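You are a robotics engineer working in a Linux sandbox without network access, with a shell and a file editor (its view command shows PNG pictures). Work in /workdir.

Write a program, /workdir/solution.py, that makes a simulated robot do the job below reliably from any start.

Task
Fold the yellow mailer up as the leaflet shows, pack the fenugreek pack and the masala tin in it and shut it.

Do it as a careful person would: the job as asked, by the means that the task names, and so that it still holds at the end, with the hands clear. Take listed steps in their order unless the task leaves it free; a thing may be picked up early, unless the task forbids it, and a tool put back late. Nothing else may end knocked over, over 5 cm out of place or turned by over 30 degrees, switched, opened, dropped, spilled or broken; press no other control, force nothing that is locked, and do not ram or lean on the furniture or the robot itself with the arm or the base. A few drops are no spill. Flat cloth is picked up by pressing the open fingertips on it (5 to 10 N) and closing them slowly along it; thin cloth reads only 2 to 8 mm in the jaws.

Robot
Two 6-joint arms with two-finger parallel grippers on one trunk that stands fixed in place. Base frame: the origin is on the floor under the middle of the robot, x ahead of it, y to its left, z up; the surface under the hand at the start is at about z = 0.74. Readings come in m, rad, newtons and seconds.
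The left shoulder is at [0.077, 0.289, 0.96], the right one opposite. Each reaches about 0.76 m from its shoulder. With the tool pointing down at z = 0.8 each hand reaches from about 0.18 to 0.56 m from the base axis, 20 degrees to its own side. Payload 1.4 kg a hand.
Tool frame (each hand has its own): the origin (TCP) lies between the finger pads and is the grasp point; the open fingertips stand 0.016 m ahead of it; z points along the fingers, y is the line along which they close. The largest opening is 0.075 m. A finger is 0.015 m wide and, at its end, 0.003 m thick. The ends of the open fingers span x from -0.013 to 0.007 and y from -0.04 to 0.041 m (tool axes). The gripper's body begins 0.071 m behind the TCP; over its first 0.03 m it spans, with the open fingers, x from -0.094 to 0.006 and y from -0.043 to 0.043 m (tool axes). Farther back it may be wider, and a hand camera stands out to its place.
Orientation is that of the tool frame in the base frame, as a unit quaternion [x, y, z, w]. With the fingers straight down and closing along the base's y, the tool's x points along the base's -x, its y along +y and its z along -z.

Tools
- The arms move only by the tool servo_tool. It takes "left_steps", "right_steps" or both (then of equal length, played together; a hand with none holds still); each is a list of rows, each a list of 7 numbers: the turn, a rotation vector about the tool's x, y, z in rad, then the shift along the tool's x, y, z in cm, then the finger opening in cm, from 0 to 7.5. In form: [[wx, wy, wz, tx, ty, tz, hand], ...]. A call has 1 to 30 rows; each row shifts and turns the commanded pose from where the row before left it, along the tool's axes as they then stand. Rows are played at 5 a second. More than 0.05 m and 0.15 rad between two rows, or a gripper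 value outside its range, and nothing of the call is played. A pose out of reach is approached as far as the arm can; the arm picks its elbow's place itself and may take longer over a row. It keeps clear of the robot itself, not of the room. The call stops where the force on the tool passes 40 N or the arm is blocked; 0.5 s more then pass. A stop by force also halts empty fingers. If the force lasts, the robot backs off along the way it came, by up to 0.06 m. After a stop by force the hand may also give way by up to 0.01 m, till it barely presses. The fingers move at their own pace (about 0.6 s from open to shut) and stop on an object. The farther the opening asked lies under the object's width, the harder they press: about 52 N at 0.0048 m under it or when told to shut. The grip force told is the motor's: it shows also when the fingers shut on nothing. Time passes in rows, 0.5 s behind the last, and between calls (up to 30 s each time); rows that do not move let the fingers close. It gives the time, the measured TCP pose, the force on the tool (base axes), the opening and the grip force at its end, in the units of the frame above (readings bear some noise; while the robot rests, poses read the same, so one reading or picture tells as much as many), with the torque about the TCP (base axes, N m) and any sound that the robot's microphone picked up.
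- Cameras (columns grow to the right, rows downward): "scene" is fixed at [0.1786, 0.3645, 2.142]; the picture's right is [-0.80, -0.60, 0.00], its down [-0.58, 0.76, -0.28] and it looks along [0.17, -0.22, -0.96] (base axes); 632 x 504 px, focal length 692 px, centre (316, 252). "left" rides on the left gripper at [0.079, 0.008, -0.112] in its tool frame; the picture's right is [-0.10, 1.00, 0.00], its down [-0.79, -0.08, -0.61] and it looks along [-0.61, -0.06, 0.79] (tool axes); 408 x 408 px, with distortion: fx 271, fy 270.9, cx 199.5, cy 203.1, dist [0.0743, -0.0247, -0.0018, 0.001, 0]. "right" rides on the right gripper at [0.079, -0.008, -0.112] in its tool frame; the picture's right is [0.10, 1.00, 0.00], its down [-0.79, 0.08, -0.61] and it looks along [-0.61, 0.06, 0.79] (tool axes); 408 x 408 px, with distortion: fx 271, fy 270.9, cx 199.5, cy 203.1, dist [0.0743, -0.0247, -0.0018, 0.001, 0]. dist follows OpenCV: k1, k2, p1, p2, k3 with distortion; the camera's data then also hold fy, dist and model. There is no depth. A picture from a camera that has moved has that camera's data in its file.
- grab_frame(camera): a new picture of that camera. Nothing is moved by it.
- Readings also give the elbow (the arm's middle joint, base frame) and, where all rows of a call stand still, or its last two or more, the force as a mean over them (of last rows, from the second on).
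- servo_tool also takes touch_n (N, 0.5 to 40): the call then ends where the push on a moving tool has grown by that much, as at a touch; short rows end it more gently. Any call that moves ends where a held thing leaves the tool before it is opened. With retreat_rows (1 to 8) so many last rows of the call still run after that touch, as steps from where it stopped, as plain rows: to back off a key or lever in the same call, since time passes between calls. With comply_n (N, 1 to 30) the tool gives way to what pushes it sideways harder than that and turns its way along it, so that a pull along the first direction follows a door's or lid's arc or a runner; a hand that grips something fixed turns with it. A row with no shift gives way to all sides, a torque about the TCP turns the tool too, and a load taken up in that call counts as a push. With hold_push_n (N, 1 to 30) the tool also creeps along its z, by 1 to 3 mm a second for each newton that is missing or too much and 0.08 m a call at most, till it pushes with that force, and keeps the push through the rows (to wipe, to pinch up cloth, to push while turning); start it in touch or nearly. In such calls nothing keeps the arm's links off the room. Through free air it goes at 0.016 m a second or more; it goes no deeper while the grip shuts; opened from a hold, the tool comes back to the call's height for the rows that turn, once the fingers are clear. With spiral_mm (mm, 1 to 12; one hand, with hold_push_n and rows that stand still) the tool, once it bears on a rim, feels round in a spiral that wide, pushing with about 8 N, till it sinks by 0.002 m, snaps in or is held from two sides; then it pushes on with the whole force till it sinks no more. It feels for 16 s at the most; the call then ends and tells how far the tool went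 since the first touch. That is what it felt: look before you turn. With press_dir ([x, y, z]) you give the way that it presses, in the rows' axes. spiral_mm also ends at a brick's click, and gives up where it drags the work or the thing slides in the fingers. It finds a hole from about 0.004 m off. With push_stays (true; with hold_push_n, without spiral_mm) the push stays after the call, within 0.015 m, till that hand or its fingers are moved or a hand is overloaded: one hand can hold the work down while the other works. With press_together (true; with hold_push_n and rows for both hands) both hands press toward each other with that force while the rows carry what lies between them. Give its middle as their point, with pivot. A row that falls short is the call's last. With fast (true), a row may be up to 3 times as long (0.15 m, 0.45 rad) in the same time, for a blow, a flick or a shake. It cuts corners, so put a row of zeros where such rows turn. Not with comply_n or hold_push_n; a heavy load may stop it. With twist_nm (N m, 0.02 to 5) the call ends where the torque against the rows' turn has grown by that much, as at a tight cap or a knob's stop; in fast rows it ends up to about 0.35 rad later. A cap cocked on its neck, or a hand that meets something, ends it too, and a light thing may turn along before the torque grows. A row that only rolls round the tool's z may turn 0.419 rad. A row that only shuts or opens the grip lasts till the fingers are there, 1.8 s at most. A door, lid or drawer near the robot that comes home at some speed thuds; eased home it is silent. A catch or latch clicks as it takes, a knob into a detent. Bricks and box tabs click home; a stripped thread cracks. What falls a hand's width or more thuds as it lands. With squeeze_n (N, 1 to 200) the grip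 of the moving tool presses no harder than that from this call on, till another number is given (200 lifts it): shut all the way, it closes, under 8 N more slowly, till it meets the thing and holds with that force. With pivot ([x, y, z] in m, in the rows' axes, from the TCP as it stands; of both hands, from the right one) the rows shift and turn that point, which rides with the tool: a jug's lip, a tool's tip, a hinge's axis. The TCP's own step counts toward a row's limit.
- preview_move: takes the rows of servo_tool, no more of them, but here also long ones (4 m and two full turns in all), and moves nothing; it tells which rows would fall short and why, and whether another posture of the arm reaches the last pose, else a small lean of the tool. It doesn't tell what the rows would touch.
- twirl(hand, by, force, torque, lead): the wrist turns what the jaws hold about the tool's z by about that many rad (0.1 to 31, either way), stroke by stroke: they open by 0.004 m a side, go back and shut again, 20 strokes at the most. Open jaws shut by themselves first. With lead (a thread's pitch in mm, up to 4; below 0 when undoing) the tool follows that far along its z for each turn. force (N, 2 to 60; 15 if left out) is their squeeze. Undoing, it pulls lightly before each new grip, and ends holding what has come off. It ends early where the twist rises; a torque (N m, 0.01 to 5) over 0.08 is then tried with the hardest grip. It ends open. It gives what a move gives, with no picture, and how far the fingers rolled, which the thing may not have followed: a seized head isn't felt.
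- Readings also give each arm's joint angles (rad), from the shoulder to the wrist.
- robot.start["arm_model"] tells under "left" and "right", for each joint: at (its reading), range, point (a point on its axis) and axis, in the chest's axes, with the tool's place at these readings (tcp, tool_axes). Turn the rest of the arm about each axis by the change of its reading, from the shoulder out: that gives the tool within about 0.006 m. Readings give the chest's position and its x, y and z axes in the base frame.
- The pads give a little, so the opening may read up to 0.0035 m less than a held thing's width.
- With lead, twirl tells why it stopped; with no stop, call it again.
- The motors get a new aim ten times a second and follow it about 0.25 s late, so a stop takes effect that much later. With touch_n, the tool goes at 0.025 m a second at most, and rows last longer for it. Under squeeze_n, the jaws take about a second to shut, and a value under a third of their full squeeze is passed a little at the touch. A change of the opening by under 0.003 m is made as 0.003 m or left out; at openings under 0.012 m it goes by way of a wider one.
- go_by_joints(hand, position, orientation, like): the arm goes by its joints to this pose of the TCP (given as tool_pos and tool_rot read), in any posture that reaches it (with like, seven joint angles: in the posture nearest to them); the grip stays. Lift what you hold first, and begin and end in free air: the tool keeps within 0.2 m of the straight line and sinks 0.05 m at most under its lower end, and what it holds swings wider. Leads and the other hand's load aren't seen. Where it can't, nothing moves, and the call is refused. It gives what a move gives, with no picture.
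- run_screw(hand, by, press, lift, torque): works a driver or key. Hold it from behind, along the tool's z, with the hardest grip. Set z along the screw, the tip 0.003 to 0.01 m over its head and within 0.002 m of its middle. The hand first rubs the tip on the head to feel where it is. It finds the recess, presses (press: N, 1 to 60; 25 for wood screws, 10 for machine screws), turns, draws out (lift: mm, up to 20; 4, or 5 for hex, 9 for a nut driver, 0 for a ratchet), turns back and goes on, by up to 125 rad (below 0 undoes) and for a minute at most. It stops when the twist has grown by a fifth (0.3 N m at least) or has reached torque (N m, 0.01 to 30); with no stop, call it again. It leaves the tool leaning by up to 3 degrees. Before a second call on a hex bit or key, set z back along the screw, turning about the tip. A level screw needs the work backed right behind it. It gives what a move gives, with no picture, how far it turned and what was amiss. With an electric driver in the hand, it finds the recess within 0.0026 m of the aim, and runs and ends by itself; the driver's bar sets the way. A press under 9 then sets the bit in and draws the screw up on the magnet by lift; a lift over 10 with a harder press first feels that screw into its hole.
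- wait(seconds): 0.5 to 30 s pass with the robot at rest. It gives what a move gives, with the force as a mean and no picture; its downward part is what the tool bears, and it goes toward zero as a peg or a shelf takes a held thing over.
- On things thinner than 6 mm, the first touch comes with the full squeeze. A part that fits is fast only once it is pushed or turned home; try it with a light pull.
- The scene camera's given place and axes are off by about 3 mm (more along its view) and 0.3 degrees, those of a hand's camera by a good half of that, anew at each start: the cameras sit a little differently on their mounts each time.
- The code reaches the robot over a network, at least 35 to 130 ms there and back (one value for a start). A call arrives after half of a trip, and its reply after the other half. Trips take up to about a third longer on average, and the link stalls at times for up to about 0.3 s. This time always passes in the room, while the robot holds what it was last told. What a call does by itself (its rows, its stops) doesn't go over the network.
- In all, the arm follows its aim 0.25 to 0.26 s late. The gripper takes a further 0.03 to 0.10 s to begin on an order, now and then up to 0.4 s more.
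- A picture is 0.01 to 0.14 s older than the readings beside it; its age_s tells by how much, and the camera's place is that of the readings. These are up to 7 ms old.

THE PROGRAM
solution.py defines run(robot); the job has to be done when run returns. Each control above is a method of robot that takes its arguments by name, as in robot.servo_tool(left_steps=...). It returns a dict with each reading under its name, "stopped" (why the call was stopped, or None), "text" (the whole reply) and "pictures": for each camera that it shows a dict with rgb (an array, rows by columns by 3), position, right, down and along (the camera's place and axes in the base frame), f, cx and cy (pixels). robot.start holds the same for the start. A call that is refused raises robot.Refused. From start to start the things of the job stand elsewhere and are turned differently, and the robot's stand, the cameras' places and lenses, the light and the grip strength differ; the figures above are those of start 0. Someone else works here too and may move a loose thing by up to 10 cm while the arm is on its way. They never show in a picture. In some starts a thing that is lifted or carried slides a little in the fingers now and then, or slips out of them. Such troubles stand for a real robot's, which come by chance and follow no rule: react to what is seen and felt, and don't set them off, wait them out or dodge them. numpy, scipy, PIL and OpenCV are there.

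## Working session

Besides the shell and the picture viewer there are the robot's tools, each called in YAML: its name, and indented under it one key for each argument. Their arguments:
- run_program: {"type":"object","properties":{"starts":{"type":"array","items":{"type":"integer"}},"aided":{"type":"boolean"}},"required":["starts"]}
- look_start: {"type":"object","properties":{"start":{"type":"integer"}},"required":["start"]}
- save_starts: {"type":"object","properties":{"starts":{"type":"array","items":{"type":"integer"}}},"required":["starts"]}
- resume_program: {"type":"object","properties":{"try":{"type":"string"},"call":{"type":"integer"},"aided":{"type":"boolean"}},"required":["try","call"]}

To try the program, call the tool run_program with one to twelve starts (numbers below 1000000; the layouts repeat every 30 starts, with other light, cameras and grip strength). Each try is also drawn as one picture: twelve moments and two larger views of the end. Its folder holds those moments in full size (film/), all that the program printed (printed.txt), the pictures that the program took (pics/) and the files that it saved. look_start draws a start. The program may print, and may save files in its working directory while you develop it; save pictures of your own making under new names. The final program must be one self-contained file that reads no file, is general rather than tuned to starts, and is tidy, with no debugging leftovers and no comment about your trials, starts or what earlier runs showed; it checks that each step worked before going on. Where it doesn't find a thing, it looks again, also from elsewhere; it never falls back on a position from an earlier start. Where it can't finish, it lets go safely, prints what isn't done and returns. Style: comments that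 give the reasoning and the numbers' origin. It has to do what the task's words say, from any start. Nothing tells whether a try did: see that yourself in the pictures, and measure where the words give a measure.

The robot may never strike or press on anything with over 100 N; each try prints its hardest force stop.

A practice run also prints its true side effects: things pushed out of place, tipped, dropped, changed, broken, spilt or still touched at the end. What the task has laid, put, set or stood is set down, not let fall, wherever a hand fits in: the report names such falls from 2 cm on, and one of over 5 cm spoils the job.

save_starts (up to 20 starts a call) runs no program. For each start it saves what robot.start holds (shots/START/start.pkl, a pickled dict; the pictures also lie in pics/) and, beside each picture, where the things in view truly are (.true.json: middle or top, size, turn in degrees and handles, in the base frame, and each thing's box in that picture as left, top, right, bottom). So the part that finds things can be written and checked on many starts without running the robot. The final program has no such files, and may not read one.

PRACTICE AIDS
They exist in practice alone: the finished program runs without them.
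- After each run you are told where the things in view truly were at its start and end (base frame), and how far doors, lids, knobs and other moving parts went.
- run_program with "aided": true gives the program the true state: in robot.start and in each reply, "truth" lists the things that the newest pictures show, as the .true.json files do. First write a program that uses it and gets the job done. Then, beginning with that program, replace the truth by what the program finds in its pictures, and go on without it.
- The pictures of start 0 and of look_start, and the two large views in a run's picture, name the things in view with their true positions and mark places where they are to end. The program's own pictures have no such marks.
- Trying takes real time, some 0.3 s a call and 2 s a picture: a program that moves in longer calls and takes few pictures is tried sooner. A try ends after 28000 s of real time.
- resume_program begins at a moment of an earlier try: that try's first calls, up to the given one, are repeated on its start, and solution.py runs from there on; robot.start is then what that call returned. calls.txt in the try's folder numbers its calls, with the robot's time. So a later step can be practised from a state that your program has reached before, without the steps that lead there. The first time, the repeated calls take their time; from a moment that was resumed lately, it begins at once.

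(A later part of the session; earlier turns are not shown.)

```bash
cd /workdir; cat src/c_motion.py; cat dev/d_aid.py dev/x_main.py dev/x.py dev/z_run.py mk.sh dd.sh v.sh
```

```text
# ---------------------------------------------------------------- moving the arms
FRICTION = np.array([7, 21, 16, 12, 15, 14]) / 1000
SWEEP = np.array([350, 350, 300, 200, 170, 90])
NO_FORCE = np.zeros(3)


def joint_distance(a, b):
    return np.linalg.norm((a - b) * SWEEP, axis=-1)


class Hand:
    """One arm.  goal: the joint angles it should rest at; aim: those it is told, which lie beyond the goal by the
    joints' friction and by the give that makes the wanted force."""

    def __init__(self, side, reading):
        self.side, self.opening = side, reading[side + '_gripper_width'] * 1000
        self.fault, self.doubt = np.zeros(9), np.diag(np.square([1.2, 1.2, 1.2, 2.5, 2.5, 2.5, 6, 6, 1.5]))
        self.twist, self.offset = np.eye(3), np.zeros(3)
        self.seat, self.seats, self.load = np.zeros(3), [], np.zeros((0, 3))
        self.read(reading)
        self.restart()

    def read(self, reading):
        self.q = joints_of(self.side, reading)
        self.width = reading[self.side + '_gripper_width'] * 1000
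        self.force = np.array(reading[self.side + '_ft_force'])
        self.read_pose = frame(Rotation.from_quat(reading[self.side + '_tool_rot']).as_matrix(),
                               np.array(reading[self.side + '_tool_pos']) * 1000)

    def restart(self):
        self.aim, self.goal, self.give = self.q, self.q, np.zeros(6)

    def placed(self, q):
        """Where the tool and the links truly are at these readings."""
        pose, points = forward(self.side, q + np.radians(self.fault[:6]))
        return frame(self.twist @ pose[..., :3, :3], pose[..., :3, 3] + self.fault[6:] + self.offset), points + self.fault[6:]

    def pose(self):
        return self.placed(self.q)[0]

    def roughly(self, pose):
        q = backward(self.side, shift(-self.fault[6:]) @ pose)[0] - np.radians(self.fault[:6])
        return q, np.minimum(q - LOW, HIGH - q).min(-1)

    def joints_for(self, pose):
        return self.roughly(frame(self.twist.T @ pose[:3, :3], pose[:3, 3] - self.offset))

    def effects(self):
        """How the tool turns (degrees) and shifts (mm) with each fault."""
        axes, anchors = hinges(self.side, self.q)
        return np.block([[axes.T, np.zeros((3, 3))], [np.radians(np.cross(axes, self.pose()[:3, 3] - anchors)).T, np.eye(3)]])

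    def spread(self):
        return self.effects() @ self.doubt @ self.effects().T + np.diag(np.square([0.5] * 3 + [2] * 3))

    def learn(self, error, left):
        """A picture has shown the tool off by this error, but for the covariance left.  What the faults can explain
        of it holds everywhere; the rest holds around here."""
        pose, spread = self.pose(), self.spread()
        gain = self.doubt @ self.effects().T @ np.linalg.inv(spread)
        self.fault = self.fault + gain @ error
        self.doubt = self.doubt - gain @ (spread - left) @ gain.T + np.diag(np.square([0.04] * 6 + [0.2] * 3))
        now = self.pose()
        self.twist = from_rotvec(np.radians(error[:3])) @ pose[:3, :3] @ now[:3, :3].T @ self.twist
        self.offset = self.offset + pose[:3, 3] + error[3:] - now[:3, 3]

    def track(self, stops, point, step, swing):
        """(joints, opening, give) row by row; the tool's point goes straight from stop to stop."""
        pose, opening, give, out = self.placed(self.goal)[0], self.opening, self.give, []
        for target, wanted, force in stops:
            wanted = opening if wanted is None else wanted
            a, b = moved(pose, point), moved(target, point)
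            rotvec = to_rotvec(pose[:3, :3].T @ target[:3, :3])
            low = moved(target, finger_points(wanted))[:, 2].min() < TABLE + 15
            count = int(np.ceil(max(np.linalg.norm(b - a) / step, np.linalg.norm(rotvec) / swing,
                                    low * (a - b)[2] / 8, 1)))
            for part in np.arange(1, count + 1) / count:
                q, margin = self.joints_for(frame(pose[:3, :3] @ from_rotvec(rotvec * part), a + (b - a) * part)
                                            @ shift(-np.asarray(point)))
                if margin < -0.02:
                    raise Trouble(f'the {self.side} arm does not reach there')
                share = min(1, 14 / (softness(self.side, q) * np.linalg.norm(force) + 1e-6))
                out.append((q, opening + (wanted - opening) * part,
                            give * (1 - part) + levers(self.side, q, point) @ force * share / STIFFNESS * part))
            pose, opening, give = target, wanted, out[-1][2]
        return out

    def rows(self, track):
        """A joint that moves is led by its friction; the lead builds up within the first few mrad."""
        rows = []
        for q, opening, give in track:
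            lead = self.aim - self.goal - self.give
            lead = np.clip(lead + 8 * (q + give - self.goal - self.give),
                           np.minimum(lead, -FRICTION), np.maximum(lead, FRICTION))
            self.goal, self.give, self.opening = q, give, opening
            rows += self.rows_to(q + give + lead)
        return rows

    def rows_to(self, aim):
        aim = np.clip(aim, LOW + 0.004, HIGH - 0.004)
        start, end = forward(self.side, self.aim)[0], forward(self.side, aim)[0]
        rotvec, way = to_rotvec(start[:3, :3].T @ end[:3, :3]), end[:3, 3] - start[:3, 3]
        count = int(np.ceil(max(np.linalg.norm(way) / 49, np.linalg.norm(rotvec) / 0.148, 1)))
        self.aim = aim
        return [[*map(float, rotvec / count), *map(float, way @ start[:3, :3] @ from_rotvec(rotvec * i / count) / count / 10),
                 float(np.clip(self.opening / 10, 0, 7.5))] for i in range(count)]


class Rig:
    """Both arms, and what is known of the things around them."""

    def __init__(self, robot):
        self.robot = robot
        self.hands = {side: Hand(side, robot.start) for side in SIDES}
        self.box, self.angles = np.eye(4), {}
        self.ground, self.eye, self.holds, self.clicks = None, None, {}, 0
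        self.random = np.random.default_rng(0)

    def heard(self, reply):
        self.clicks += reply['text'].count('click')
        for hand in self.hands.values():
            hand.read(reply)

    def play(self, hand, rows, hold=2, **options):
        rows = rows + [[0.] * 6 + [float(np.clip(hand.opening / 10, 0, 7.5))]] * hold
        for i in range(0, len(rows), 30):
            reply = self.robot.servo_tool(**{hand.side + '_steps': rows[i:i + 30]}, **options)
            self.heard(reply)
            if reply['stopped'] or 'out of reach' in reply['text']:
                if reply['stopped']:
                    self.resume(self.hands[other(hand.side)])
                else:
                    self.start_afresh(hand)
                hand.restart()
                why = reply['stopped'] or 'out of reach'
                raise (Slip if 'left the tool' in why else Trouble)(f'the {hand.side} arm was stopped: {why}')

    def resume(self, hand):
        """A stop makes the robot drop its aim for the resting arm too."""
        aim, hand.aim = hand.aim, hand.q
        if hand.side in self.holds:
            self.heard(self.robot.servo_tool(**{hand.side + '_steps': hand.rows_to(aim)}))
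        else:
            hand.restart()

    def start_afresh(self, hand):
        """After a row has fallen short, only a move to a given pose tells where the arm is being sent."""
        try:
            self.heard(self.robot.go_by_joints(
                hand=hand.side, position=list(hand.read_pose[:3, 3] / 1000 + 0.004 * Z),
                orientation=list(Rotation.from_matrix(hand.read_pose[:3, :3]).as_quat())))
        except self.robot.Refused:
            pass

    def move(self, hand, stops, point=TIP, step=30, swing=0.09, hold=2, **options):
        """stops: poses in the floor's frame, or (pose, opening), or (pose, opening, force in the floor's axes)."""
        stops = [(*stop, NO_FORCE)[:3] if isinstance(stop, tuple) else (stop, None, NO_FORCE) for stop in stops]
        stops = [(self.box @ pose, opening, self.box[:3, :3] @ force) for pose, opening, force in stops]
        self.play(hand, hand.rows(hand.track(stops, point, step, swing)), hold, **options)

    def wait(self, seconds):
        for part in np.diff(np.linspace(0, seconds, int(np.ceil(seconds / 30)) + 1)):
            self.heard(self.robot.wait(seconds=float(part)))

    def at(self, hand):
        return inverse(self.box) @ hand.pose()

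    def settle(self, hand, within=1.5, point=TIP):
        """Take up what the joints lack of their goal; one that has to turn back first crosses its friction."""
        way = np.sign(hand.aim - hand.goal - hand.give)
        for _ in range(4):
            lack = hand.goal - hand.q
            if np.linalg.norm(lack @ levers(hand.side, hand.q, point)) * 1000 < within:
                return
            lack *= abs(lack) > 0.0012
            back = (lack != 0) & (np.sign(lack) != way)
            way = np.where(lack != 0, np.sign(lack), way)
            self.play(hand, hand.rows_to(hand.aim + lack + back * way * FRICTION * 1.1), 1)

    def shortfall(self, hand):
        """The further force (floor's axes) that it would take to bring the fingertips to their goal."""
        arms = levers(hand.side, hand.q, TIP)
        return np.linalg.solve(arms.T @ (arms / STIFFNESS[:, None]), (hand.goal - hand.q) @ arms) @ self.box[:3, :3]

    def insist(self, hand, way, first, last, most, **options):
        """Follow a way from one of its keys to another, half a key at a time, each time adding most of the force that
        was lacking.  That force turns with the card that is pushed."""
        push = NO_FORCE
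        for step in np.arange(first, last, 0.5):
            stops = [way.at(step + more) for more in (0.125, 0.25, 0.375, 0.5)]
            with suppress(Slip):
                self.move(hand, [(pose, opening, axes @ push) for pose, opening, axes, _ in stops], step=12, hold=0, **options)
            push = push + 0.6 * self.shortfall(hand) @ stops[-1][2]
            push *= most / max(np.linalg.norm(push), most)

    def room(self, hand, q, things, openings):
        """Clearance (mm) of an arm in these postures from things (a tree of points), table, trunk and the other arm."""
        pose, points = hand.placed(q)
        local = moved(inverse(pose), things.data).astype(np.float32)
        hull = moved(pose, np.vstack([CORNERS, finger_points(openings.max()), hand.load]))
        lowest = np.minimum(hull[..., 2] - TABLE, self.ground.above(hull)).min(-1)
        links, load = things.query(bones(points)[:, 6:])[0].min(-1), things.query(moved(pose, hand.load))[0].min(-1, initial=99)
        return np.minimum.reduce([np.minimum(body_gap(local), finger_gap(local, openings[:, None])).min(-1), lowest, load - 5,
                                  links - LINK, trunk_gap(pose) + 5, np.minimum(q - LOW, HIGH - q).min(-1) * 300,
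                                  arms_gap(hand.side, q, self.hands[other(hand.side)].q)])

    def route(self, hand, end, opening):
        """Straight legs in joint space to a posture.  Trees of legs grow from both ends till they meet, first toward
        postures that back off from the ends, then at random.  The room asked for grows from what there is at the
        ends to 20 mm, or to less where no such way turns up."""
        things = moved(self.box, cloud(self.angles))
        things = cKDTree(np.vstack([things[things[:, 2] > TABLE + 4], (0, 0, 0)]))
        ends = np.array([hand.goal, end])
        least = np.r_[[self.room(hand, q[None], things, np.array([width]))[0] for q, width in zip(ends, (hand.opening, opening))]]

        def advance(a, b, wanted):
            """The free postures on the leg from a to b, and whether they are all of it."""
            q = np.linspace(a, b, int(joint_distance(a, b) / 20) + 2)[1:]
            far = joint_distance(q[:, None], ends)
            asked = np.minimum(wanted, (np.minimum(least * wanted / 28, least - 4) + wanted / 200 * far).min(-1))
            widths = np.interp(far[:, 0] / (far.sum(1) + 1e-6), (0.3, 0.7), (hand.opening, opening))
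            for first in range(0, len(q), 8):
                some = slice(first, first + 8)
                tight = self.room(hand, q[some], things, widths[some]) < asked[some]
                if tight.any():
                    return list(q[:max(first + tight.argmax() - 1, 0)]), False
            return list(q), True

        def grow(tree, target, wanted):
            way = min(tree, key=lambda way: joint_distance(way[-1], target))
            more, there = advance(way[-1], target, wanted)
            tree += [way + more] * bool(more)
            return way + more, there

        def shortened(way, wanted):
            legs, at = [], 0
            while at < len(way) - 1:
                at = next((i for i in range(len(way) - 1, at + 1, -2) if advance(way[at], way[i], wanted)[1]), at + 1)
                legs.append(way[at])
            return legs

        poses, trees = forward(hand.side, ends)[0], [[[q]] for q in ends]
        vias = backward(hand.side, np.concatenate([poses] + [backed for far in (50, 110) for backed in
                                                             (poses @ shift(-far * Z), shift(far * Z) @ poses)]))[0]
        for i in range(1200):
            wanted, side = (20, 12, 7, 7)[i // 300], i % 2
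            via = vias[i] if i < len(vias) else ends[0] + (end - ends[0]) * self.random.random() + self.random.normal(0, 60 + i % 300, 6) / SWEEP
            way = grow(trees[side], via, wanted)[0]
            rest, there = grow(trees[1 - side], way[-1], wanted)
            if there:
                return shortened((way + rest[-2::-1])[::1 - 2 * side], wanted)
        raise Trouble(f'no free way for the {hand.side} arm')

    def travel(self, hand, pose, opening, pace=1.0, squeeze=200, tries=2):
        """Through free air to a pose in the base frame; the jaws change midway."""
        hand.twist, hand.offset = np.eye(3), np.zeros(3)
        end, margin = hand.joints_for(pose)
        if margin < 0:
            raise Trouble(f'the {hand.side} arm does not reach there')
        track, start = [], hand.goal
        for via in self.route(hand, end, opening):
            poses = forward(hand.side, np.linspace(start, via, 9))[0]
            count = max(np.linalg.norm(np.diff(poses[:, :3, 3], axis=0), axis=1).sum() / 42,
                        np.linalg.norm(np.diff(poses[:, :3, :3], axis=0), axis=(1, 2)).sum() / 0.18) / pace
            track += [*np.linspace(start, via, int(count) + 2)[1:], via]
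            start = via
        widths = np.interp(np.linspace(0, 1, len(track)), (0.3, 0.7), (hand.opening, opening))
        try:
            self.play(hand, hand.rows([(q, w, np.zeros(6)) for q, w in zip(track, widths)]), 1, squeeze_n=squeeze)
        except Trouble as trouble:
            if not tries or 'out of reach' not in str(trouble):
                raise
            self.travel(hand, pose, opening, pace / 2, squeeze, tries - 1)
        if tries and joint_distance(hand.q, hand.goal) > 30:
            note('desync', joint_distance(hand.q, hand.goal))
            hand.restart()
            self.travel(hand, pose, opening, pace, squeeze, tries - 1)
# ---- development stand-in for the sight layer: box pose and angles from the truth
import sys,os,glob,pickle; sys.path.insert(0,'/workdir')
sys.path.insert(0,'/workdir/dev')
import card as _card, vis0 as _vis
np.set_printoptions(precision=1,suppress=True,linewidth=170)
_out=open('out.txt','w'); LOG=[]
def note(*a): print(*[x for x in a if x is not None],file=_out,flush=True)
def _short(n): return ''.join(w[0] for w in n.split()).upper()
def _old(n): return {'flap':'TF','floor':'B'}.get(n,_short(n.replace('wing','lid wing')))
class Spy:
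    def __init__(s,robot): s.r=robot; s.start=robot.start; s.Refused=robot.Refused; s.n=0; s.ang={}; s.things={}; s.box=None; s.tilt=None; s.take(robot.start); s.last=robot.start
    def take(s,r):
        for t in r.get('truth',[]):
            k=t['name'].replace('yellow mailer ','').replace('lid wing','wing').replace('tuck ',''); s.things[k]=t
            if 'now' in t: s.ang[k]=t['now']
            if k=='yellow mailer': s.tilt=t.get('tilt'); s.z=t['centre'][2]*1000; fl=s.ang['floor']=(s.tilt or 0)*((s.tilt or 0)>6); s.box=lying(t['centre'][0]*1000,t['centre'][1]*1000,t['yaw'])@shift((0,-61.5*(1-cos(fl)),0))
    def __getattr__(s,k):
        def call(**kw):
            r=getattr(s.r,k)(**kw); s.n+=1; s.take(r)
            if k=='grab_frame': LOG.append((s.n,kw['camera'],{a:b for a,b in s.last.items() if a!='pictures'},r,dict(s.ang),s.box))
            else:
                s.last=r; extra=[l for l in r['text'].split('\n') if not l.startswith(('t:','left_','right_','left joints','right joints','chest','stops so'))]
                if extra or r['stopped']: note(s.n,'!!',extra)
            return r
        return call
def dryview(st):
    pic=dict(st['pictures']['scene']); v=View(pic,[Hand(h,st) for h in SIDES]); box=lying(*find_blank(v)[1])
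    m=cv2.dilate((v.seen<.5).astype(np.uint8),disc(6))>0; ring=v.pixels(moved(box,np.array([(-200,180,0),(200,180,0),(-160,290,0),(160,290,0),(-210,110,0),(210,110,0.)])))
    pic['rgb']=pic['rgb'].copy(); pic['rgb'][m&(v.yellow<.4)]=np.median(sample(pic['rgb'],ring[None])[0],0)
    v=View(pic,[]); v.yellow=View(st['pictures']['scene'],[]).yellow; return v
class Sight(Rig):
    loud=True; said={}
    def keep(s):
        os.makedirs('st',exist_ok=True); d={k:v for k,v in s.__dict__.items() if k not in('robot','hands','ground')}
        if getattr(s,'dry',0): return
        if s.ground is not None and not os.path.exists('ground.pkl'+str(id(s.ground))): open('ground.pkl'+str(id(s.ground)),'w'); pickle.dump(s.ground.__dict__,open('st/ground.pkl','wb'))
        pickle.dump((d,{h:v.__dict__ for h,v in s.hands.items()},(s.robot.ang,s.robot.things)),open('st/%d.pkl'%s.robot.n,'wb'))
    def load(s,run,call,start='*'):
        d,hs,(a,t)=pickle.load(open(glob.glob('/workdir/runs/%03d_start%s'%(run,start))[0]+'/st/%d.pkl'%call,'rb')); s.__dict__.update(d)
        s.ground=Ground.__new__(Ground); s.ground.__dict__.update(pickle.load(open(glob.glob('/workdir/runs/%03d_start%s'%(run,start))[0]+'/st/ground.pkl','rb')))
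        for h in hs: s.hands[h].__dict__.update(hs[h])
        s.clicks=0; s.robot.ang=dict(a); s.robot.things=t; s.robot.n=call; s.robot.box=s.box; s.robot.take(s.robot.start); s.said={}
    def tell(s,P): z=-P[:3,2]; return '[%.0f %.0f %.0f h%.0f l%.0f,%.0f]'%(*moved(P,TIP),np.degrees(np.arctan2(P[1,0],P[0,0])),np.degrees(np.arcsin(z[0])),np.degrees(np.arcsin(z[1])))
    def news(s):
        r=s.robot; o=[]; d=place_of(inverse(s.box)@r.box)
        if abs(d).max()>1.6: o.append('B(%.0f %.0f %.0f)'%tuple(d))
        if getattr(r,'tilt',None): o.append('tilt%s'%r.tilt)
        ch={k:v for k,v in r.ang.items() if abs(v-s.said.get(k,0))>1.5}; s.said={**s.said,**ch}
        return ' '.join(o+['%s=%.0f'%(_old(k),v) for k,v in ch.items()])
    fine=0; snap=()
    def move(s,hand,stops,*a,**k):
        if s.fine and len(stops)>4 and not getattr(s,'dry',0):
            for i in range(0,len(stops),s.fine):
                s.move(hand,stops[i:i+s.fine],*a,**{**k,'hold':0})
                for c in s.snap: s.robot.grab_frame(camera=hand.side if c=='w' else c)
            return
        try: super().move(hand,stops,*a,**k)
        finally:
            s.keep(); n=s.news()
            if (s.loud and not getattr(s,'dry',0)) or ('=' in n and not getattr(s,'quiet',0)): note(s.robot.n,hand.side[0],'%.0f %.0f %.0f'%tuple(moved(s.at(hand),TIP)),'F %.0f %.0f %.0f'%tuple(hand.force@s.box[:3,:3]),'w%.0f'%hand.width,n)
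    def travel(s,hand,*a,**k): n=s.robot.n; super().travel(hand,*a,**k); s.keep()
    def route(s,hand,end,opening):
        try:
            t=__import__('time').process_time(); w=super().route(hand,end,opening); t=__import__('time').process_time()-t
            if t>2 or len(w)>4: note(' route legs',len(w),'%.1f s'%t)
            return w
        except Trouble:
            th=moved(s.box,cloud(s.angles)); th=th[th[:,2]>TABLE+4]
            for q,w in((hand.goal,hand.opening),(end,opening)):
                P,pt=hand.placed(q); loc=moved(inverse(P),th)
                note(' route',s.tell(inverse(s.box)@P),'room %.0f body %.0f finger %.0f links %.0f trunk %.0f joint %.0f arms %.0f'%(s.room(hand,q[None],cKDTree(th),np.array([w]))[0],body_gap(loc).min(),finger_gap(loc,w).min(),cKDTree(th).query(bones(pt)[6:])[0].min()-40,trunk_gap(P)+15,np.minimum(q-LOW,HIGH-q).min()*300,arms_gap(hand.side,q,s.hands[other(hand.side)].q)))
            raise
    def wait(s,t):
        super().wait(t); s.keep(); n=s.news()
        if '=' in n: note(s.robot.n,'wait',n)
    def view(s,camera):
        pic=s.robot.grab_frame(camera=camera)['pictures'][camera]
        if pic is None: return dryview(s.robot.start) if camera=='scene' else None
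        LOG[-1]+=({h:dict(v.__dict__) for h,v in s.hands.items()},s.box,dict(s.angles))
        return View(pic,s.hands.values(),s.hands.get(camera))
    def survey(s):
        s.view('scene')
        if getattr(s,'dry',0): s.robot.box=s.box; s.robot.ang.update(s.angles)
        n=s.news(); s.box=s.robot.box; s.angles={k:v for k,v in s.robot.ang.items()}
        for h in s.hands.values(): s.look(h,True)
        s.keep(); note(s.robot.n,'== t=%.0f'%s.robot.last['t'],place_of(s.box),n)
    def truly(s,name):
        t=s.robot.things[name]; return shift(np.array(t['centre'])*1000-9*Z)@turn(Z,t['yaw'])
    def find(s,name,hand=None,near=None):
        v=s.view(hand.side if hand else 'scene'); T=s.truly(name)
        if hand and v is not None:
            sc,p=find_item(v,name); M=shift((p[0],p[1],T[2,3]))@turn(Z,p[2]); d=place_of(inverse(T)@M); note(' item seen %.2f'%sc,d)
            if np.hypot(*d[:2])<30: return M@turn(Z,180*(abs(d[2])>90))
        return T
    def packed(s,name):
        if getattr(s,'dry',0): return name in s.angles
        p=moved(inverse(s.box),s.truly(name)[:3,3]); return abs(p[0])<90 and abs(p[1])<60
    def look(s,hand,far=False):
        v=s.view(hand.side)
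        if v is None: return
        s.box=s.robot.box; first=not hand.seats
        if hand.width>60:
            e=seat_of(v)
            if e is not None: hand.seats.append(e); hand.seat=np.median(hand.seats,axis=0); v=View(v.picture,s.hands.values(),hand)
        f=Fit([v],place_of(s.box),s.robot.ang,[.5,.5,.4]+[.5]*len(NAMES))
        try: f.refine((40,30)*first+(24,16,10,6,4,3,2,2))
        except Trouble: note('look: nothing'); return
        e=f.error(0); C=np.linalg.inv(f.sureness)[e,e]
        if f.met.mean()>.4: hand.learn(f.x[e],C); s.keep()
        if first or f.met.mean()<.5 or abs(f.x[e][3:]).max()>6: note(s.robot.n,'look',hand.side[0],f.x[e],'%.2f of %d'%(f.met.mean(),len(f.met)),hand.seat if first else None)
    def play(s,hand,rows,*a,**k):
        super().play(hand,rows,*a,**k)
        if getattr(s,'hist',None) is not None: s.hist.append(((hand.goal-hand.q)@levers(hand.side,hand.q,TIP)@s.box[:3,:3]*1000).round().astype(int).tolist())
    def settle(s,hand,*a,**k):
        s.hist=[((hand.goal-hand.q)@levers(hand.side,hand.q,TIP)@s.box[:3,:3]*1000).round().astype(int).tolist()]; super().settle(hand,*a,**k)
        if len(s.hist)>2: note(s.robot.n,'settle',str(s.hist).replace(' ',''))
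        s.hist=None
def which(g):
    from util import load
    p=[t for t in g.robot.start['truth'] if t['name']=='yellow mailer'][0]['centre'] if g.robot.start['truth'] else None
    return int(sys.argv[1]) if p is None else min(range(30),key=lambda s:min([np.linalg.norm(np.subtract(t['centre'],p)) for t in __import__('json').load(open(glob.glob('/workdir/shots/%d/pics/*scene.true.json'%s)[0]))['things'] if t['name']=='yellow mailer']+[9]))
DRY={'back wall not lifted':{BACK:26},'blank not tipped':{'floor':26},'front wall not up':{FRONT:83,'floor':0},'lid not lifted':{BACK:74},
 'back wall not up':{BACK:88,'lid':2,'left back ear':-13,'right back ear':-13},'left front ear not in':{'left front ear':78,FRONT:70},'right front ear not in':{'right front ear':78},
 'left back ear not in':{'left back ear':82,BACK:76},'right back ear not in':{'right back ear':84,BACK:75},
 'right wall not lifted':{'right outer wall':50,FRONT:83},'left wall not lifted':{'left outer wall':50},
 'right wall not locked':{'right outer wall':90,'right wall top':90,'right inner wall':90,'right front ear':90,'right back ear':90},
 'left wall not locked':{BACK:89,FRONT:89,'left outer wall':90,'left wall top':90,'left inner wall':90,'left front ear':90,'left back ear':90},
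 PACK+' not packed':{PACK:1},TIN+' not packed':{TIN:1},'flap not bent':{'flap':48,'lid':1},'left wing not folded':{'left wing':88},'right wing not folded':{'right wing':88},'flap not folded':{'flap':104,'lid':27}}
def attempt(g,what,act,i):
    g.loud=g.verbose or 'locked' in what or 'flap not folded' in what
    act(i)
    if getattr(g,'dry',0): g.angles.update(DRY[what]); g.robot.ang.update(g.angles)
Job.attempt=attempt; Job.verbose=False
def closing(g):
    try: g.fold_flaps()
    except Trouble as e: note('TROUBLE',e)
    if g.angle('flap')>40: note('-- shut 0'); g.loud=True; g.shut()
def main(g):
    g.loud=False
    if g.robot.start['t']>100: return resumed(g)
    g.get_bearings()
    if getattr(g,'dry',0): g.box=lying(*find_blank(View(g.robot.start['pictures']['scene'],[Hand(h,g.robot.start) for h in SIDES]))[1])
    g.raise_walls(); g.fold_ears(); g.lock_sides(); g.fill(); closing(g)
exec(open('/workdir/dev/x_main.py').read())
def resumed(g):
    g.load(81,655,0); g.verbose=True; closing(g)
def run(robot):
    g=Job(Spy(robot))
    try: main(g)
    except Trouble as e: note('TROUBLE',e); g.keep()
    finally: pickle.dump((robot.start,LOG),open('log.pkl','wb'))
cd /workdir; cat src/a_*.py src/b_*.py src/c_*.py src/d_*.py dev/d_aid.py src/e_*.py dev/z_run.py dev/x.py > solution.py; python3 dev/dry.py "$@" 2>&1 | grep -v '^ *[~^]' | tail -n ${N:-14}
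cd /workdir; cat src/a_*.py src/b_*.py src/c_*.py src/d_*.py dev/d_aid.py src/e_*.py dev/z_run.py dev/x.py > solution.py
export OMP_NUM_THREADS=1 OPENBLAS_NUM_THREADS=1
echo "$@" | tr ' ' '\n' | xargs -P2 -I{} sh -c 'python3 dev/dry.py {} > /tmp/dry_{}.txt 2>&1'
for s in "$@"; do echo "#$s $(python3 dev/brief.py /tmp/dry_$s.txt)"; done
# v.sh run pattern starts... : condensed logs
r=$1; shift; for s in "$@"; do echo "#### $s"; grep -vE "settle|look|^plan|item seen" runs/${r}_start$s/out.txt | sed -E "s/\(the readings are.*//; s/; the commanded pose.*//; s/stopped in row [0-9]+ \((left|right) hand\): //; s/the force on the tool passed its limit at/LIMIT/" | grep -vE "${G:-^zzz}" | cut -c1-${W:-130} | head -${H:-60}; done
```

```bash
cd /workdir; cat src/b_ways.py
```

```text
# ---------------------------------------------------------------- ways of using a hand on the box
class Trouble(Exception):
    """A step went wrong in a way that looking again and retrying may mend."""


class Slip(Trouble):
    """The robot has felt something leave the jaws."""


class Ways:
    """Alternatives for one hand.  Each is a few key poses in the floor's frame, one for each stage; a stage is
    (angles of the creases, jaw opening, panels that the fingers may touch)."""

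    def __init__(self, options, stages, press=0):
        self.stages, self.press, self.barred = stages, press, {}
        poses = np.array([o[0] for o in options]).reshape(max(len(options), 1), -1, 4, 4)
        room = np.min(moved(poses, CORNERS)[..., 2], axis=(1, 2), initial=99) - 6
        clouds = [cloud(stage[0]) for stage in stages]
        for i, (points, (_, opening, touching)) in enumerate(zip(clouds, stages) if options else ()):
            live = np.flatnonzero(room > 1)
            raised = points[:, 2] > 2
            free = ~np.isin(DOT_PANEL[raised], [INDEX[name] for name in touching])
            for part in np.array_split(live, len(live) // 100 + 1):
                local = moved(inverse(poses[part, i % poses.shape[1]]), points[raised]).astype(np.float32)
                gap = np.minimum(body_gap(local).min(-1, initial=99) - 3,
                                 finger_gap(local[:, free], opening).min(-1, initial=99))
                room[part] = np.minimum(room[part], gap - HALF)
        keep = np.flatnonzero(room[:len(options)] > 1)
        if not len(keep):
            raise Trouble('the card leaves no room for the hand')
        self.poses, self.room = poses[keep], room[keep]
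        self.merit = np.minimum(self.room, 12) / 12 - np.array([options[i][1] for i in keep])
        self.details = [options[i][2] for i in keep]
        self.trees = [cKDTree(points) for points in (clouds if poses.shape[1] > 1 else [np.vstack(clouds)])]

    def reach(self, hand, box, spare, some=slice(None)):
        """Scores and joint angles of the ways with the box there, and which of them this arm can follow."""
        poses = box @ self.poses[some]
        q, margin = hand.roughly(poses)
        margin = np.minimum(margin, 0.08 + (trunk_gap(poses) - 5 - self.press * 0.7) / 120).min(-1, initial=9)
        score = self.merit[some] + np.minimum(margin, 0.35) / 0.35
        if self.press:
            score -= np.maximum(softness(hand.side, q[:, 0]) * 16 - 8, 0) / 10
        if self.barred:
            margin = margin - 9 * self.barred[hand.side][some]
        return score, q, np.flatnonzero((margin > spare) & (abs(np.diff(q, axis=1)).max((1, 2), initial=0) < 1.7))

    def unhindered(self, box, ground, some):
        return ground.above(moved(box @ self.poses[some], HULL)).min((1, 2), initial=99) > 3

    def hope(self, hand, box, ground):
        """A quick guess at the best score, from a sample of the ways."""
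        some = np.argsort(-self.merit)[::len(self.merit) // 100 + 1]
        score, _, good = self.reach(hand, box, 0.13, some)
        return score[good[self.unhindered(box, ground, some[good])]].max(initial=-9)

    def ranked(self, hand, box, ground, spare, most=100):
        """(score, index, joints) of the ways that this arm can follow with its links clear of the card, best first."""
        side = hand.side
        score, q, good = self.reach(hand, box, spare)
        if self.press:
            tips = moved(box @ self.poses[good, 0], TIP + np.outer((-1, 1), Y) * self.stages[0][1] / 2)
            good = good[tips[..., 0].min(-1) > ground.edge + 12]
        good = good[np.argsort(-score[good])[:most]]
        aimed = forward(side, q[good] - levers(side, q[good], TIP)[..., 2] * self.press / STIFFNESS)[0]
        good = good[self.unhindered(box, ground, good) & (trunk_gap(aimed).min(-1) > 12)]
        links = moved(inverse(box), bones(forward(side, q[good])[1])[..., 8:, :])
        gap = np.min([tree.query(links[:, i], distance_upper_bound=LINK + 20)[0].min(-1)
                      for i, tree in enumerate(self.trees)], 0) - LINK
        score[good] -= np.maximum(20 - gap, 0) / 40
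        return [(score[i], i, q[i]) for i in sorted(good[gap > 0], key=lambda i: -score[i])]


def pointing(along, across, tip):
    """Tool pose with the fingers along one direction, closing along another, the fingertip at a point."""
    return frame(np.array([np.cross(across, along), across, along]).T, tip) @ shift(-TIP)


def upright(heading, aside, ahead, tip=(0, 0, 0)):
    """Fingers down with the camera toward heading, then the wrist leaned toward +v (ahead) and +u (aside)."""
    lean = spin(Y, np.radians(aside)) @ spin(X, np.radians(-ahead))
    return pointing(lean @ -Z, lean @ (sin(heading), -cos(heading), 0), tip)


LEANS = [(a, b) for a in (-45, -30, -15, 0, 15, 30, 45) for b in (-40, -25, -10, 5, 20) if np.hypot(a, b) < 53]


def blend(a, b, part):
    return {name: a.get(name, 0) * (1 - part) + b.get(name, 0) * part for name in {*a, *b}}


def between(path, part):
    """The creases' angles some part of the way along a list of states."""
    i = min(int(part * (len(path) - 1)), len(path) - 2)
    return blend(path[i], path[i + 1], part * (len(path) - 1) - i)


class Bite:
    """Jaws from above across an ear of the back wall, to tilt it about the wall's crease.  The inner finger goes
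    into the cut between ear and side wall."""
    MIDDLE, SPAN = 31.4, 55.8

    def __init__(self, along, camera, lean):
        self.along, self.camera, self.lean = along, X * camera, lean

    def pose(self, tilt, height=1):
        up, out = Z * cos(tilt) - Y * sin(tilt), Y * cos(tilt) + Z * sin(tilt)
        along = -up * cos(self.lean) - self.camera * sin(self.lean)
        across = np.cross(along, self.camera * cos(self.lean) - up * sin(self.lean))
        return pointing(along, across, (self.along, 61.5, height) + out * self.MIDDLE)


def bite_ways(angles, tilt):
    touching = ('back wall', 'lid', 'left back ear', 'right back ear', 'left wing', 'right wing')
    bites = [Bite(along, camera, lean) for along in (-118, 118) for camera in (1, -1) for lean in (12, 18, 25, 33)]
    options = [([bite.pose(angle) for angle in (0, tilt / 2, tilt)], abs(bite.lean - 16) / 80, bite) for bite in bites]
    return Ways(options, [(angles, 75, touching)] + [({**angles, 'back wall': angle}, Bite.SPAN, touching) for angle in (tilt / 2, tilt)], 20)


def grasps(name, depth):
    """Tool poses on the flat blank that pinch a panel about depth deep, across any stretch of its free edge."""
    for angle in range(0, 360, 15):
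        along = np.array([cos(angle), sin(angle), 0])
        for point, normal in zip(*rim(OUTLINE[name], 16)):
            tip = point + along * depth
            before = point - np.outer((3, 12, 25), along)
            if normal @ along < -0.7 and outside(name, tip) < -12 and abs(tip[0]) < 68 and \
                    all((outside(other, before) > 1).all() for other in NAMES):
                for across in (Z, -Z):
                    yield pointing(along, across, tip), 0.5 * (1 + normal @ along)


def pinch_ways(name, path, entry=None, leave=3, depth=22):
    """Pinch a panel and carry it through a list of states.  With entry, the open jaws come in as they would for that
    state, and shutting them bends the panel there from the first state."""
    i = INDEX[name]
    start = entry or path[0]
    parts = np.linspace(0, 1, 5)
    states = [between([start] + path[1:], part) for part in parts]
    frames = np.array([folded(state)[i] for state in states])
    first = folded(path[0])[i]
    options = []
    for grasp, cost in grasps(name, depth):
        near = frames[0] @ grasp
        near[:3, 3] += moved(first @ grasp, TIP - 10 * Z) - moved(near, TIP - 10 * Z)
        poses = [near @ shift(-(depth + 18) * Z), near, *(frames @ grasp)]
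        options.append((poses, cost, grasp))
    return Ways(options, [(path[0], 44, ())] * 2 + [(state, 3, [name]) for state in states[:-1]] + [(states[-1], leave, [name])])


def pins(spots):
    return lambda path: hold_ways(path, spots)


def hold_ways(path, spots):
    """One shut hand presses the blank on the table, at one of these (u, v, cost)."""
    poses = [(upright(heading, *lean), np.hypot(*lean) / 150) for heading in range(0, 360, 30) for lean in LEANS]
    options = [([shift((u, v, HALF)) @ pose], cost + more, None)
               for u, v, cost in spots for pose, more in poses]
    return Ways(options, [(between(path, part), 0, ()) for part in np.linspace(1, 0, 11)], 16)


def grip_ways(path, upright_at=87):
    """One hand holds the box by its front wall, which it keeps upright."""
    first, *rest = [{**state, 'front wall': upright_at} for state in path]
    return pinch_ways('front wall', [path[0], *rest], first, leave=30)


FINGER_EDGES = np.array([(x, y, z) for z in np.arange(16, -40, -2.)
                         for x in (np.interp(z, FINGER[:, 0], FINGER[:, 1]), FINGER_BACK)
                         for y in (0, np.interp(z, FINGER[:, 0], FINGER[:, 2]))])
SHUT_EDGES = np.vstack([FINGER_EDGES, FINGER_EDGES * (1, -1, 1)])


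def behind(name, panel, spot, hand, edges=SHUT_EDGES, face=1):
    """The hand, turned as given, with its fingertip at a spot of a panel and then drawn back till it only just
    touches the panel's underside (face -1: its upper side)."""
    pose = shift(moved(panel, flat(spot))) @ hand
    local = moved(inverse(panel) @ pose, edges)
    depth = np.where(outside(name, local) < 0, face * local[..., 2], 0).max(-1) + HALF
    return shift(-face * depth[..., None] * panel[:3, 2]) @ pose


def facing(path):
    """1 where a path folds the card further, -1 where it opens it or tips it on its back."""
    name = max(path[-1], key=lambda name: abs(path[-1][name] - path[0].get(name, 0)))
    return -1 if name == 'floor' or path[-1][name] < path[0].get(name, 0) else 1


def pushing(path, spot, hand, sway, part):
    """Pose some part of the way through a push; the hand sways by (aside, ahead) degrees over the whole of it."""
    name, first, later = spot[0], np.array(spot[1]), np.array(spot[-1])
    hand = turn(Y, sway[0] * part) @ turn(X, -sway[1] * part) @ hand
    return behind(name, folded(between(path, part))[INDEX[name]], first + (later - first) * min(4 * part, 1), hand, face=facing(path))


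def push_ways(path, spots, touching=(), sways=((0, 0),), leans=LEANS):
    """Shut fingers push the card through a list of states.  spots: a panel and the (u, v) where they bear at first,
    and later."""
    parts = np.linspace(0, 1, 7)
    states = [between(path, part) for part in parts]
    hands = np.array([upright(heading, *lean) for heading in range(0, 360, 30) for lean in leans])
    options = []
    for spot in spots:
        panels = np.array([folded(state)[INDEX[spot[0]]] for state in states]) @ frame(np.diag([1, facing(path), facing(path)]))
        for sway in sways:
            poses = np.stack([pushing(path, spot, hands, sway, part) for part in parts], 1)
            # Fingers that have to move along their own length towards the wrist would only slide off the edge.
            slip = -(poses[..., :3, 2] * panels[:, :3, 2]).sum(-1).min(1)
            # Where the shaft bears on the panel's edge instead of the tip on its face, the push has other levers.
            aloof = -moved(inverse(panels) @ poses, TIP)[:, :3, 2].min(1)
            cost = (1 + poses[..., 2, 2].mean(1)) / 2 + np.maximum(slip - 0.3, 0) + np.maximum(aloof - 8, 0) / 12
            clear = shift(-10 * panels[0, :3, 2]) @ poses[:, :1]
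            poses = np.concatenate([clear @ shift(-45 * Z), clear, poses], 1)
            good = (slip < 0.9) & (moved(poses, TIP)[..., 2].min(1) > 2)
            options += [(poses[i], cost[i] + np.hypot(*sway) / 300, (spot, hands[i], sway)) for i in np.flatnonzero(good)]
    names = {spot[0] for spot in spots}
    return Ways(options, [(path[0], 0, ()), (path[0], 0, names)] + [(state, 0, (*names, *touching)) for state in states])


class Roll:
    """The inner fingertip takes a side wall from the table up, over the top and down inside the box.  Pushed at its
    far end, the card gives at one crease after the other, from the floor outward, each time where the lever is
    longest.  On the way the jaws open, so that the outer finger backs the wall, and at the end they squeeze it."""
    # Outer wall, wall top and inner wall (degrees); the fingertip's distance from the inner wall's crease; the hand's
    # lean; the outer finger's distance from the upright wall; the shift toward the front that keeps the hand off the
    # lid's wing.
    RAISE = [(8, 0, 0, 52, 48, 0, 0), (35, 3, 3, 48, 48, 0, 0), (65, 3, 3, 47, 48, 0, 0), (92, 5, 5, 46, 42, 0, 0)]
    OVER = [(40, 0, 0, 36, 44, 0, 20), (65, 3, 3, 36, 44, 0, 20), (91, 6, 5, 35, 40, 10, 20), (91, 22, 12, 33, 36, 22, 20),
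            (91, 55, 14, 27, 28, 20, 20), (90, 75, 15, 22, 21, 14, 20), (90, 90, 16, 19, 16, 9, 20),
            (90, 90, 40, 28, 2, 3, 14), (90, 90, 66, 44, -13, 0, 4), (90, 76, 104, 44, -13, 0, 0), (90, 90, 90, 44, -2, 0, 0)]

    def __init__(self, keys, side, angles, along, heading, ahead):
        self.side, self.angles, self.heading, self.ahead = side, angles, heading, ahead
        self.names = [side + part for part in (' outer wall', ' wall top', ' inner wall')]
        now = [angles.get(name, 0) for name in self.names]
        self.flat = now[0] < 12
        self.keys = np.array(keys, float)
        self.keys[:, -1] = along - self.keys[:, -1]
        if self.flat:
            self.keys[0, -1] = -28
        else:
            # Creases that were bent before keep what they have, and the fingertip starts a little behind the card.
            self.keys[:, :3] = np.maximum(self.keys[:, :3], np.minimum(now, 90))
            self.keys[0, 0] = now[0] - 5

    def at(self, step):
        """Pose, opening, the inner wall's axes and state at a key, or between two."""
        *angles, reach, lean, spare, along = (np.interp(step, range(len(self.keys)), column) for column in self.keys.T)
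        state, name, sign = {**self.angles, **dict(zip(self.names, angles))}, self.names[2], SIGN[self.side]
        panel, spot = folded(state)[INDEX[name]], (sign * (173 + reach), along)
        hand = upright(self.heading, sign * lean, self.ahead)
        tip = moved(panel, (*spot, -HALF))
        across = 104.7 + spare - sign * tip[0]
        opening = np.clip(across / cos(lean) if lean > 0 else across * cos(lean) - (64.6 - tip[2]) * sin(lean), 0, 72)
        inner = np.array([1, -np.sign(hand[0, 1] * sign), 1])
        gap = Y * inner * opening / 2
        edges = FINGER_EDGES * inner + gap if opening else SHUT_EDGES
        return behind(name, panel, spot, hand @ shift(-gap), edges), opening, panel[:3, :3], state


def roll_ways(keys, side, angles):
    options, touching = [], [side + part for part in (' inner wall', ' wall top', ' outer wall', ' front ear', ' back ear')]
    for along in (-24, -16, -8, 0, 12, 24):
        for heading in (-90,) if keys is Roll.OVER else range(0, 360, 30):
            for ahead in (-38, -31, -24, -15, -5, 5):
                roll = Roll(keys, side, angles, along, heading, ahead)
                stops = [roll.at(i) for i in range(len(keys))]
                outset = shift((22 * SIGN[side], 0, 0) * np.array(roll.flat)) @ stops[0][0] @ shift(-35 * Z)
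                options.append(([outset] + [stop[0] for stop in stops], abs(along) / 80 + abs(ahead) / 150, roll))
    return Ways(options, [(angles, stops[0][1], touching)] + [(state, opening, touching) for _, opening, _, state in stops])


class Astride:
    """Open jaws astride the ridge between lid and flap.  Keys: the angles of lid and flap; the rear fingertip's
    distance from the ridge and its gap to the lid; the same for the front fingertip and the flap."""

    def __init__(self, keys, angles, along, heading, aside):
        self.keys, self.angles, self.along, self.hand = np.array(keys, float), angles, along, upright(heading, aside, 0)

    def at(self, step):
        """Pose, opening, the flap's axes and state at a key, or between two."""
        lid, flap, back, off_lid, down, off_flap = (np.interp(step, range(len(self.keys)), column) for column in self.keys.T)
        state = {**self.angles, 'lid': lid, 'flap': flap}
        panels = folded(state)[[INDEX['lid'], INDEX['flap']]]
        rear, front = carried(panels, [0, 1], np.array([(self.along, 243 - back, -HALF - off_lid), (self.along, 243 + down, -HALF - off_flap)]))
        across = rear - front
        pose = shift((rear + front) / 2) @ frame(spin(X, np.arctan2(across[2], across[1]))) @ self.hand
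        return pose, np.linalg.norm(across), panels[1, :3, :3], state


def astride_ways(keys, angles):
    options = []
    for along in (-30, 0, 30):
        for heading in (0, 180):
            for aside in (-30, -20, -10, 0, 10, 20, 30):
                way = Astride(keys, angles, along, heading, aside)
                stops = [way.at(i) for i in range(len(keys))]
                options.append(([stops[0][0] @ shift(-25 * Z)] + [stop[0] for stop in stops], abs(along) / 80 + abs(aside) / 50, way))
    return Ways(options, [(angles, stops[0][1], ())] + [(state, opening, ('lid', 'flap', 'front wall')) for _, opening, _, state in stops])


def side_grip(size, lean, roll, flip):
    """Tool pose in an item's frame, whose origin is the middle of its underside: jaws across its width, with the
    lower fingertip 3 mm above the underside."""
    return upright(180 * flip, lean, roll, (0, 0, 3 + abs(sin(roll)) * size[1] / 2))


GRIPS = [(lean, flip) for lean in (-36, -24, -12, 0, 12, 24, 36) for flip in (0, 1)]


def place_ways(angles, size, rest):
    """Lower an item into the box on to this height, its length along the box's."""
    options = []
    for lean, flip in GRIPS:
        for v in (-8, 0):
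            for yaw in (-8, 0, 8, 172, 180, 188):
                pose = shift((0, v, rest)) @ turn(Z, yaw) @ side_grip(size, lean, 0, flip)
                poses = [shift((82 - rest) * part * Z) @ pose for part in (1, 0.5, 0)]
                options.append((poses, abs(lean) / 90 + abs(sin(yaw)), GRIPS.index((lean, flip))))
    return Ways(options, [(angles, size[1] + 8, ())] * 3)


CORE = np.array([(-44, 0, -130), (-44, 0, -80), (-22, 0, -30), (0, 0, 0), (30, 0, -120), (85, 0, -120.)])
GIRTH = np.r_[[52] * 15, [41] * 3, 48, 57, 47, 22, 22, 22]
APART = GIRTH[:, None] + GIRTH
APART[-len(CORE):, -len(CORE):] = -99
SKIN = np.vstack([BULK, finger_points(0), finger_points(60)])


def arms_gap(side, q, other_q):
    """Room between two arms, for all their postures.  The girths include the margin that the robot keeps."""
    pose, points = forward(side, q)
    other_pose, other_points = forward(other(side), other_q)
    mine = np.concatenate([bones(points), moved(pose, CORE)], -2)
    links = np.linalg.norm(mine[..., None, :] - np.vstack([bones(other_points), moved(other_pose, CORE)]), axis=-1) - APART
    local = moved(inverse(pose), moved(other_pose, SKIN))
    return np.minimum(links.min((-1, -2)), np.minimum(body_gap(local), finger_gap(local, 0)).min(-1) - 10)


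def other(side):
    return LEFT if side == RIGHT else RIGHT


def choose(hands, box, ground, work, hold=None, spare=0.08):
    """Best (score, side, way of working, way of holding) with the box there, or None."""
    best = None
    for side in SIDES:
        workers = work.ranked(hands[side], box, ground, spare)
        holders = hold.ranked(hands[other(side)], box, ground, spare) if hold and workers else []
        for score, i, q in workers[:8]:
            j = None
            if hold:
                if not holders:
                    break
                held = np.array([h[2][-1] for h in holders[:100]])
                gaps = np.min([arms_gap(other(side), held, at) for at in q], 0)
                total = np.array([h[0] for h in holders[:100]]) + np.minimum(gaps, 40) / 40 - 99 * (gaps < 13)
                score, j = score + total.max() - 3, holders[total.argmax()][1]
            if score > -50 and (best is None or score > best[0]):
                best = (score, side, i, j)
    return best
```

```bash
cd /workdir; cat dev/sets.py dev/lab.py /tmp/t4.py dev/dry.py dev/brief.py dev/ed.py; ls runs | tail -40 | tr '\n' ' '; df -h /workdir | tail -1
```

```text
# survey sets out of the logs
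exec(open('/workdir/dev/lab.py').read())
import re
def ops(run,start):
    o={}; cur='start'; tilt={}
    for l in open(glob.glob('/workdir/runs/%03d_start%s'%(run,start))[0]+'/out.txt'):
        if l.startswith('--'): cur=op=l[3:].strip()
        if l.startswith('drag'): cur='drag'
        if l.startswith('TROUBLE'): cur='trouble '+op
        m=re.match(r'(\d+) == ',l)
        if m:
            t=re.search(r'tilt(\d+)',l); o[int(m[1])]=(cur,int(t[1]) if t else 0); cur=op if cur=='drag' else cur
    return o
def sets(run,start):
    L=logs(run,start); O=ops(run,start); out=[]; off=None
    idx=[i for i in range(len(L)-2) if [l[1] for l in L[i:i+3]]==['scene','left','right']]
    for i in idx:
        n=L[i+2][0]; op,tilt=O.get(n,('?',0)); ang=dict(L[i+2][4]); box=L[i+2][5]
        if tilt>6 and 'floor' not in ang: ang['floor']=tilt; box=box@shift((0,-61.5*(1-cos(tilt)),0))
        out.append(dict(run=run,start=start,n=n,op=op,L=L[i:i+3],ang=ang,box=box,had=L[i][7],hadang=L[i][8]))
    return out
def short(n): return {'flap':'TF','floor':'B'}.get(n,''.join(w[0] for w in n.replace('wing','lid wing').split()).upper())
def vec(a): return np.array([a.get(n,0) for n in NAMES],float)
import sys,time,pickle,glob,os; sys.path[:0]=['/workdir/dev','/workdir']
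exec(''.join(open('/workdir/src/'+f).read() for f in('a_geometry.py','b_ways.py','c_motion.py','d_sight.py')))
np.set_printoptions(precision=1,suppress=True,linewidth=170)
def logs(run,start='*'): return pickle.load(open(glob.glob('/workdir/runs/%03d_start%s'%(run,start))[0]+'/log.pkl','rb'))[1]
def mkview(l,raw=False,seat=None):
    n,c,rd,r,ang,box=l[:6]; H={h:Hand(h,rd) for h in SIDES}
    if len(l)>6:
        for h in H:
            for k in('seat',) if raw else l[6][h]: H[h].__dict__[k]=l[6][h][k]
    if seat is not None and c in H: H[c].seat=seat[c]
    return View(r['pictures'][c],H.values(),H.get(c))
def draw(f,k,zoom=1,crop=None):
    v=f.views[k]; P=f.panels(); own,spots,across,inside=f.edges(k,P); im=v.picture['rgb'][...,::-1].copy(); im=(255*(im/255.)**.8).astype(np.uint8); im[v.seen<.5]//=2
    q=project(v.picture,moved(inverse(f.camera(k)),carried(P,own,spots))); o=np.zeros(2)
    if not v.rider:
        c=project(v.picture,moved(inverse(f.camera(k)),P[0,:3,3]+(30,0,30))); zoom=408/(v.picture['f']/np.linalg.norm(P[0,:3,3]-v.pose[:3,3])*560); o=204-c*zoom
    elif zoom!=1: o=204-q.mean(0)*zoom
    im=cv2.warpAffine(im,np.array([[zoom,0,o[0]],[0,zoom,o[1]]],float),(408,408),flags=cv2.INTER_CUBIC)
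    if len(own):
        found,clear,_,_=f.measure(k,P,(own,spots,across,inside),2)
        for p,a,b,i in zip(q*zoom+o,found,clear,inside): cv2.circle(im,tuple(p.round().astype(int).tolist()),1,((255,0,0) if i else (0,160,0)) if b>.5 and abs(a)<1.5 else (0,0,255),-1)
    return im
def sheet(ims,nc=4):
    ims=list(ims)
    while len(ims)%nc and len(ims)>nc: ims.append(ims[0]*0)
    cv2.imwrite('/workdir/v/a.png',np.vstack([np.hstack(ims[k:k+nc]) for k in range(0,len(ims),nc)]))
exec(open('/workdir/dev/sets.py').read())
rng=np.random.default_rng(0); R=[]
for s in map(int,sys.argv[1:]):
    S=sets(83,s); t=time.time()
    for d in S:
        V=[mkview(l) for l in d['L']]; a=vec(d['ang'])
        f=Fit(V,place_of(d['box'])+rng.normal(0,1,3)*(3,3,1),dict(zip(NAMES,a+rng.normal(0,3,len(a))*(np.arange(len(a))>0)*np.array([0.3 if n in('back wall','lid') else 1 for n in NAMES]))),[8,8,3,.1]+[6]*(len(NAMES)-1)).refine((10,8,6,4,3,3,2,2))
        R.append((s,d['n'],d['op'],f.x[:3]-place_of(d['box']),f.x[3:3+len(NAMES)]-a,np.sqrt(np.diag(np.linalg.inv(f.sureness)))[3:3+len(NAMES)],[f.met[f.view_of==k].mean() if (f.view_of==k).any() else 0 for k in range(3)],a))
    r=[x for x in R if x[0]==s]
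    print(s,len(S),'%.2f s'%((time.time()-t)/len(S)),'pose',np.mean([x[3] for x in r],0),np.std([x[3] for x in r],0),'met',(np.mean([x[6] for x in r],0)*100).round(),(np.min([x[6] for x in r],0)*100).round())
E_=np.array([x[4] for x in R]); Sd=np.array([x[5] for x in R]); A_=np.array([x[7] for x in R])
for i,n in enumerate(NAMES):
    up=A_[:,i]>15
    print('%-4s'%short(n),*['| n%3d mean %4.1f sd %4.1f max %4.1f sig %.1f'%(m.sum(),E_[m,i].mean(),E_[m,i].std(),abs(E_[m,i]).max(),np.median(Sd[m,i])) for m in (~up,up) if m.any()])
# dry run: an ideal robot; the card does not move
import sys,os,pickle,runpy,glob,time,numpy as np
os.makedirs('/tmp/dry%s'%sys.argv[1:2][0:1].__repr__().strip("[]'"),exist_ok=True); os.chdir('/tmp/dry%s'%sys.argv[1:2].__repr__().strip("[]'")); sys.path.insert(0,'/workdir')
from util import load
G=runpy.run_path('/workdir/solution.py'); st,tr=load(int(sys.argv[1]) if len(sys.argv)>1 else 19); st['truth']=[]; st['t']=999*int(os.environ.get('RES',0))
class Rb:
    start=st; Refused=Exception; T=0
    def servo_tool(s,**k): s.T+=.2*len(k.get('left_steps') or k.get('right_steps'))+.7; return dict(st,t=s.T,stopped=None,text='t:')
    def wait(s,seconds): s.T+=seconds; return dict(st,t=s.T,stopped=None,text='t:')
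    def grab_frame(s,camera): return {'pictures':{camera:None}}
def heard(s,r):
    for h in s.hands.values(): h.q=h.goal; h.read_pose=G['forward'](h.side,h.q)[0]; h.width=max(h.opening,3) if h.opening<30 or h.opening>74 else (54 if h.opening<44.5 else h.opening+6)
G['Rig'].heard=heard; G['Sight'].loud=False; G['Sight'].dry=True; rb=Rb(); t=time.time(); g=G['Job'](G['Spy'](rb))
g.robot.things={k:v for k,v in tr.items() if 'yellow' not in k}
try: G['main'](g); ok='dry ok'
except G["Trouble"] as e:
    import traceback; ok="TROUBLE %s"%e; print(traceback.format_exc()[-900:])
print(''.join(l for l in open('out.txt') if '==' not in l and ' F ' not in l),end=''); print(ok,'%.0f s sim, %.0f s cpu'%(rb.T,time.time()-t))
import sys,re
o=[]
for l in open(sys.argv[1]):
    l=l.strip()
    if l.startswith('--'): w=l.split()[1:]; o.append(''.join(x[0] for x in w[:-1] if x!='not').upper()+(w[-1] if w[-1]!='0' else ''))
    elif l.startswith('drag'): o.append('>'+','.join(re.findall(r'-?\d+',l.split('] [')[1])))
    elif l.startswith('plan'): o.append('(%s%s)'%(l.split()[2][0],l.split()[1][:-1]))
    elif l.startswith(('tilt','route','File','^','~')): pass
    else: o.append(l[:110]+';')
print(re.sub(r'( \S+ TROUBLE no way to get at it;){3,}',' NOWAY...',' '.join(o)).replace(' (','('))
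def sub(f,a,b,n=1):
    s=open(f).read(); assert s.count(a)>=1,(f,a); open(f,'w').write(s.replace(a,b) if n==0 else s.replace(a,b,n))
def between(f,a,b,new):
    s=open(f).read(); i=s.index(a); j=s.index(b,i) if b else len(s); open(f,'w').write(s[:i]+new+s[j:])
A,B,C,D,E,F,XX='src/a_geometry.py','src/b_ways.py','src/c_motion.py','src/d_sight.py','src/e_job.py','dev/d_aid.py','dev/x.py'
073_start13 073_start19 073_start21 073_start3 073_start5 073_start8 074_start10 074_start19 074_start3 075_start10 075_start19 075_start3 076_start0 076_start10 076_start13 076_start21 076_start5 076_start8 077_start0 078_start0 079_start0 080_start0 081_start0 082_start0 083_start1 083_start12 083_start14 083_start17 083_start2 083_start3 083_start4 083_start6 083_start7 083_start9 084_start12 085_start3 086_start3 087_start0 088_start0 089_start0 /dev/vda        252G  5.7G   76G   7% /
```

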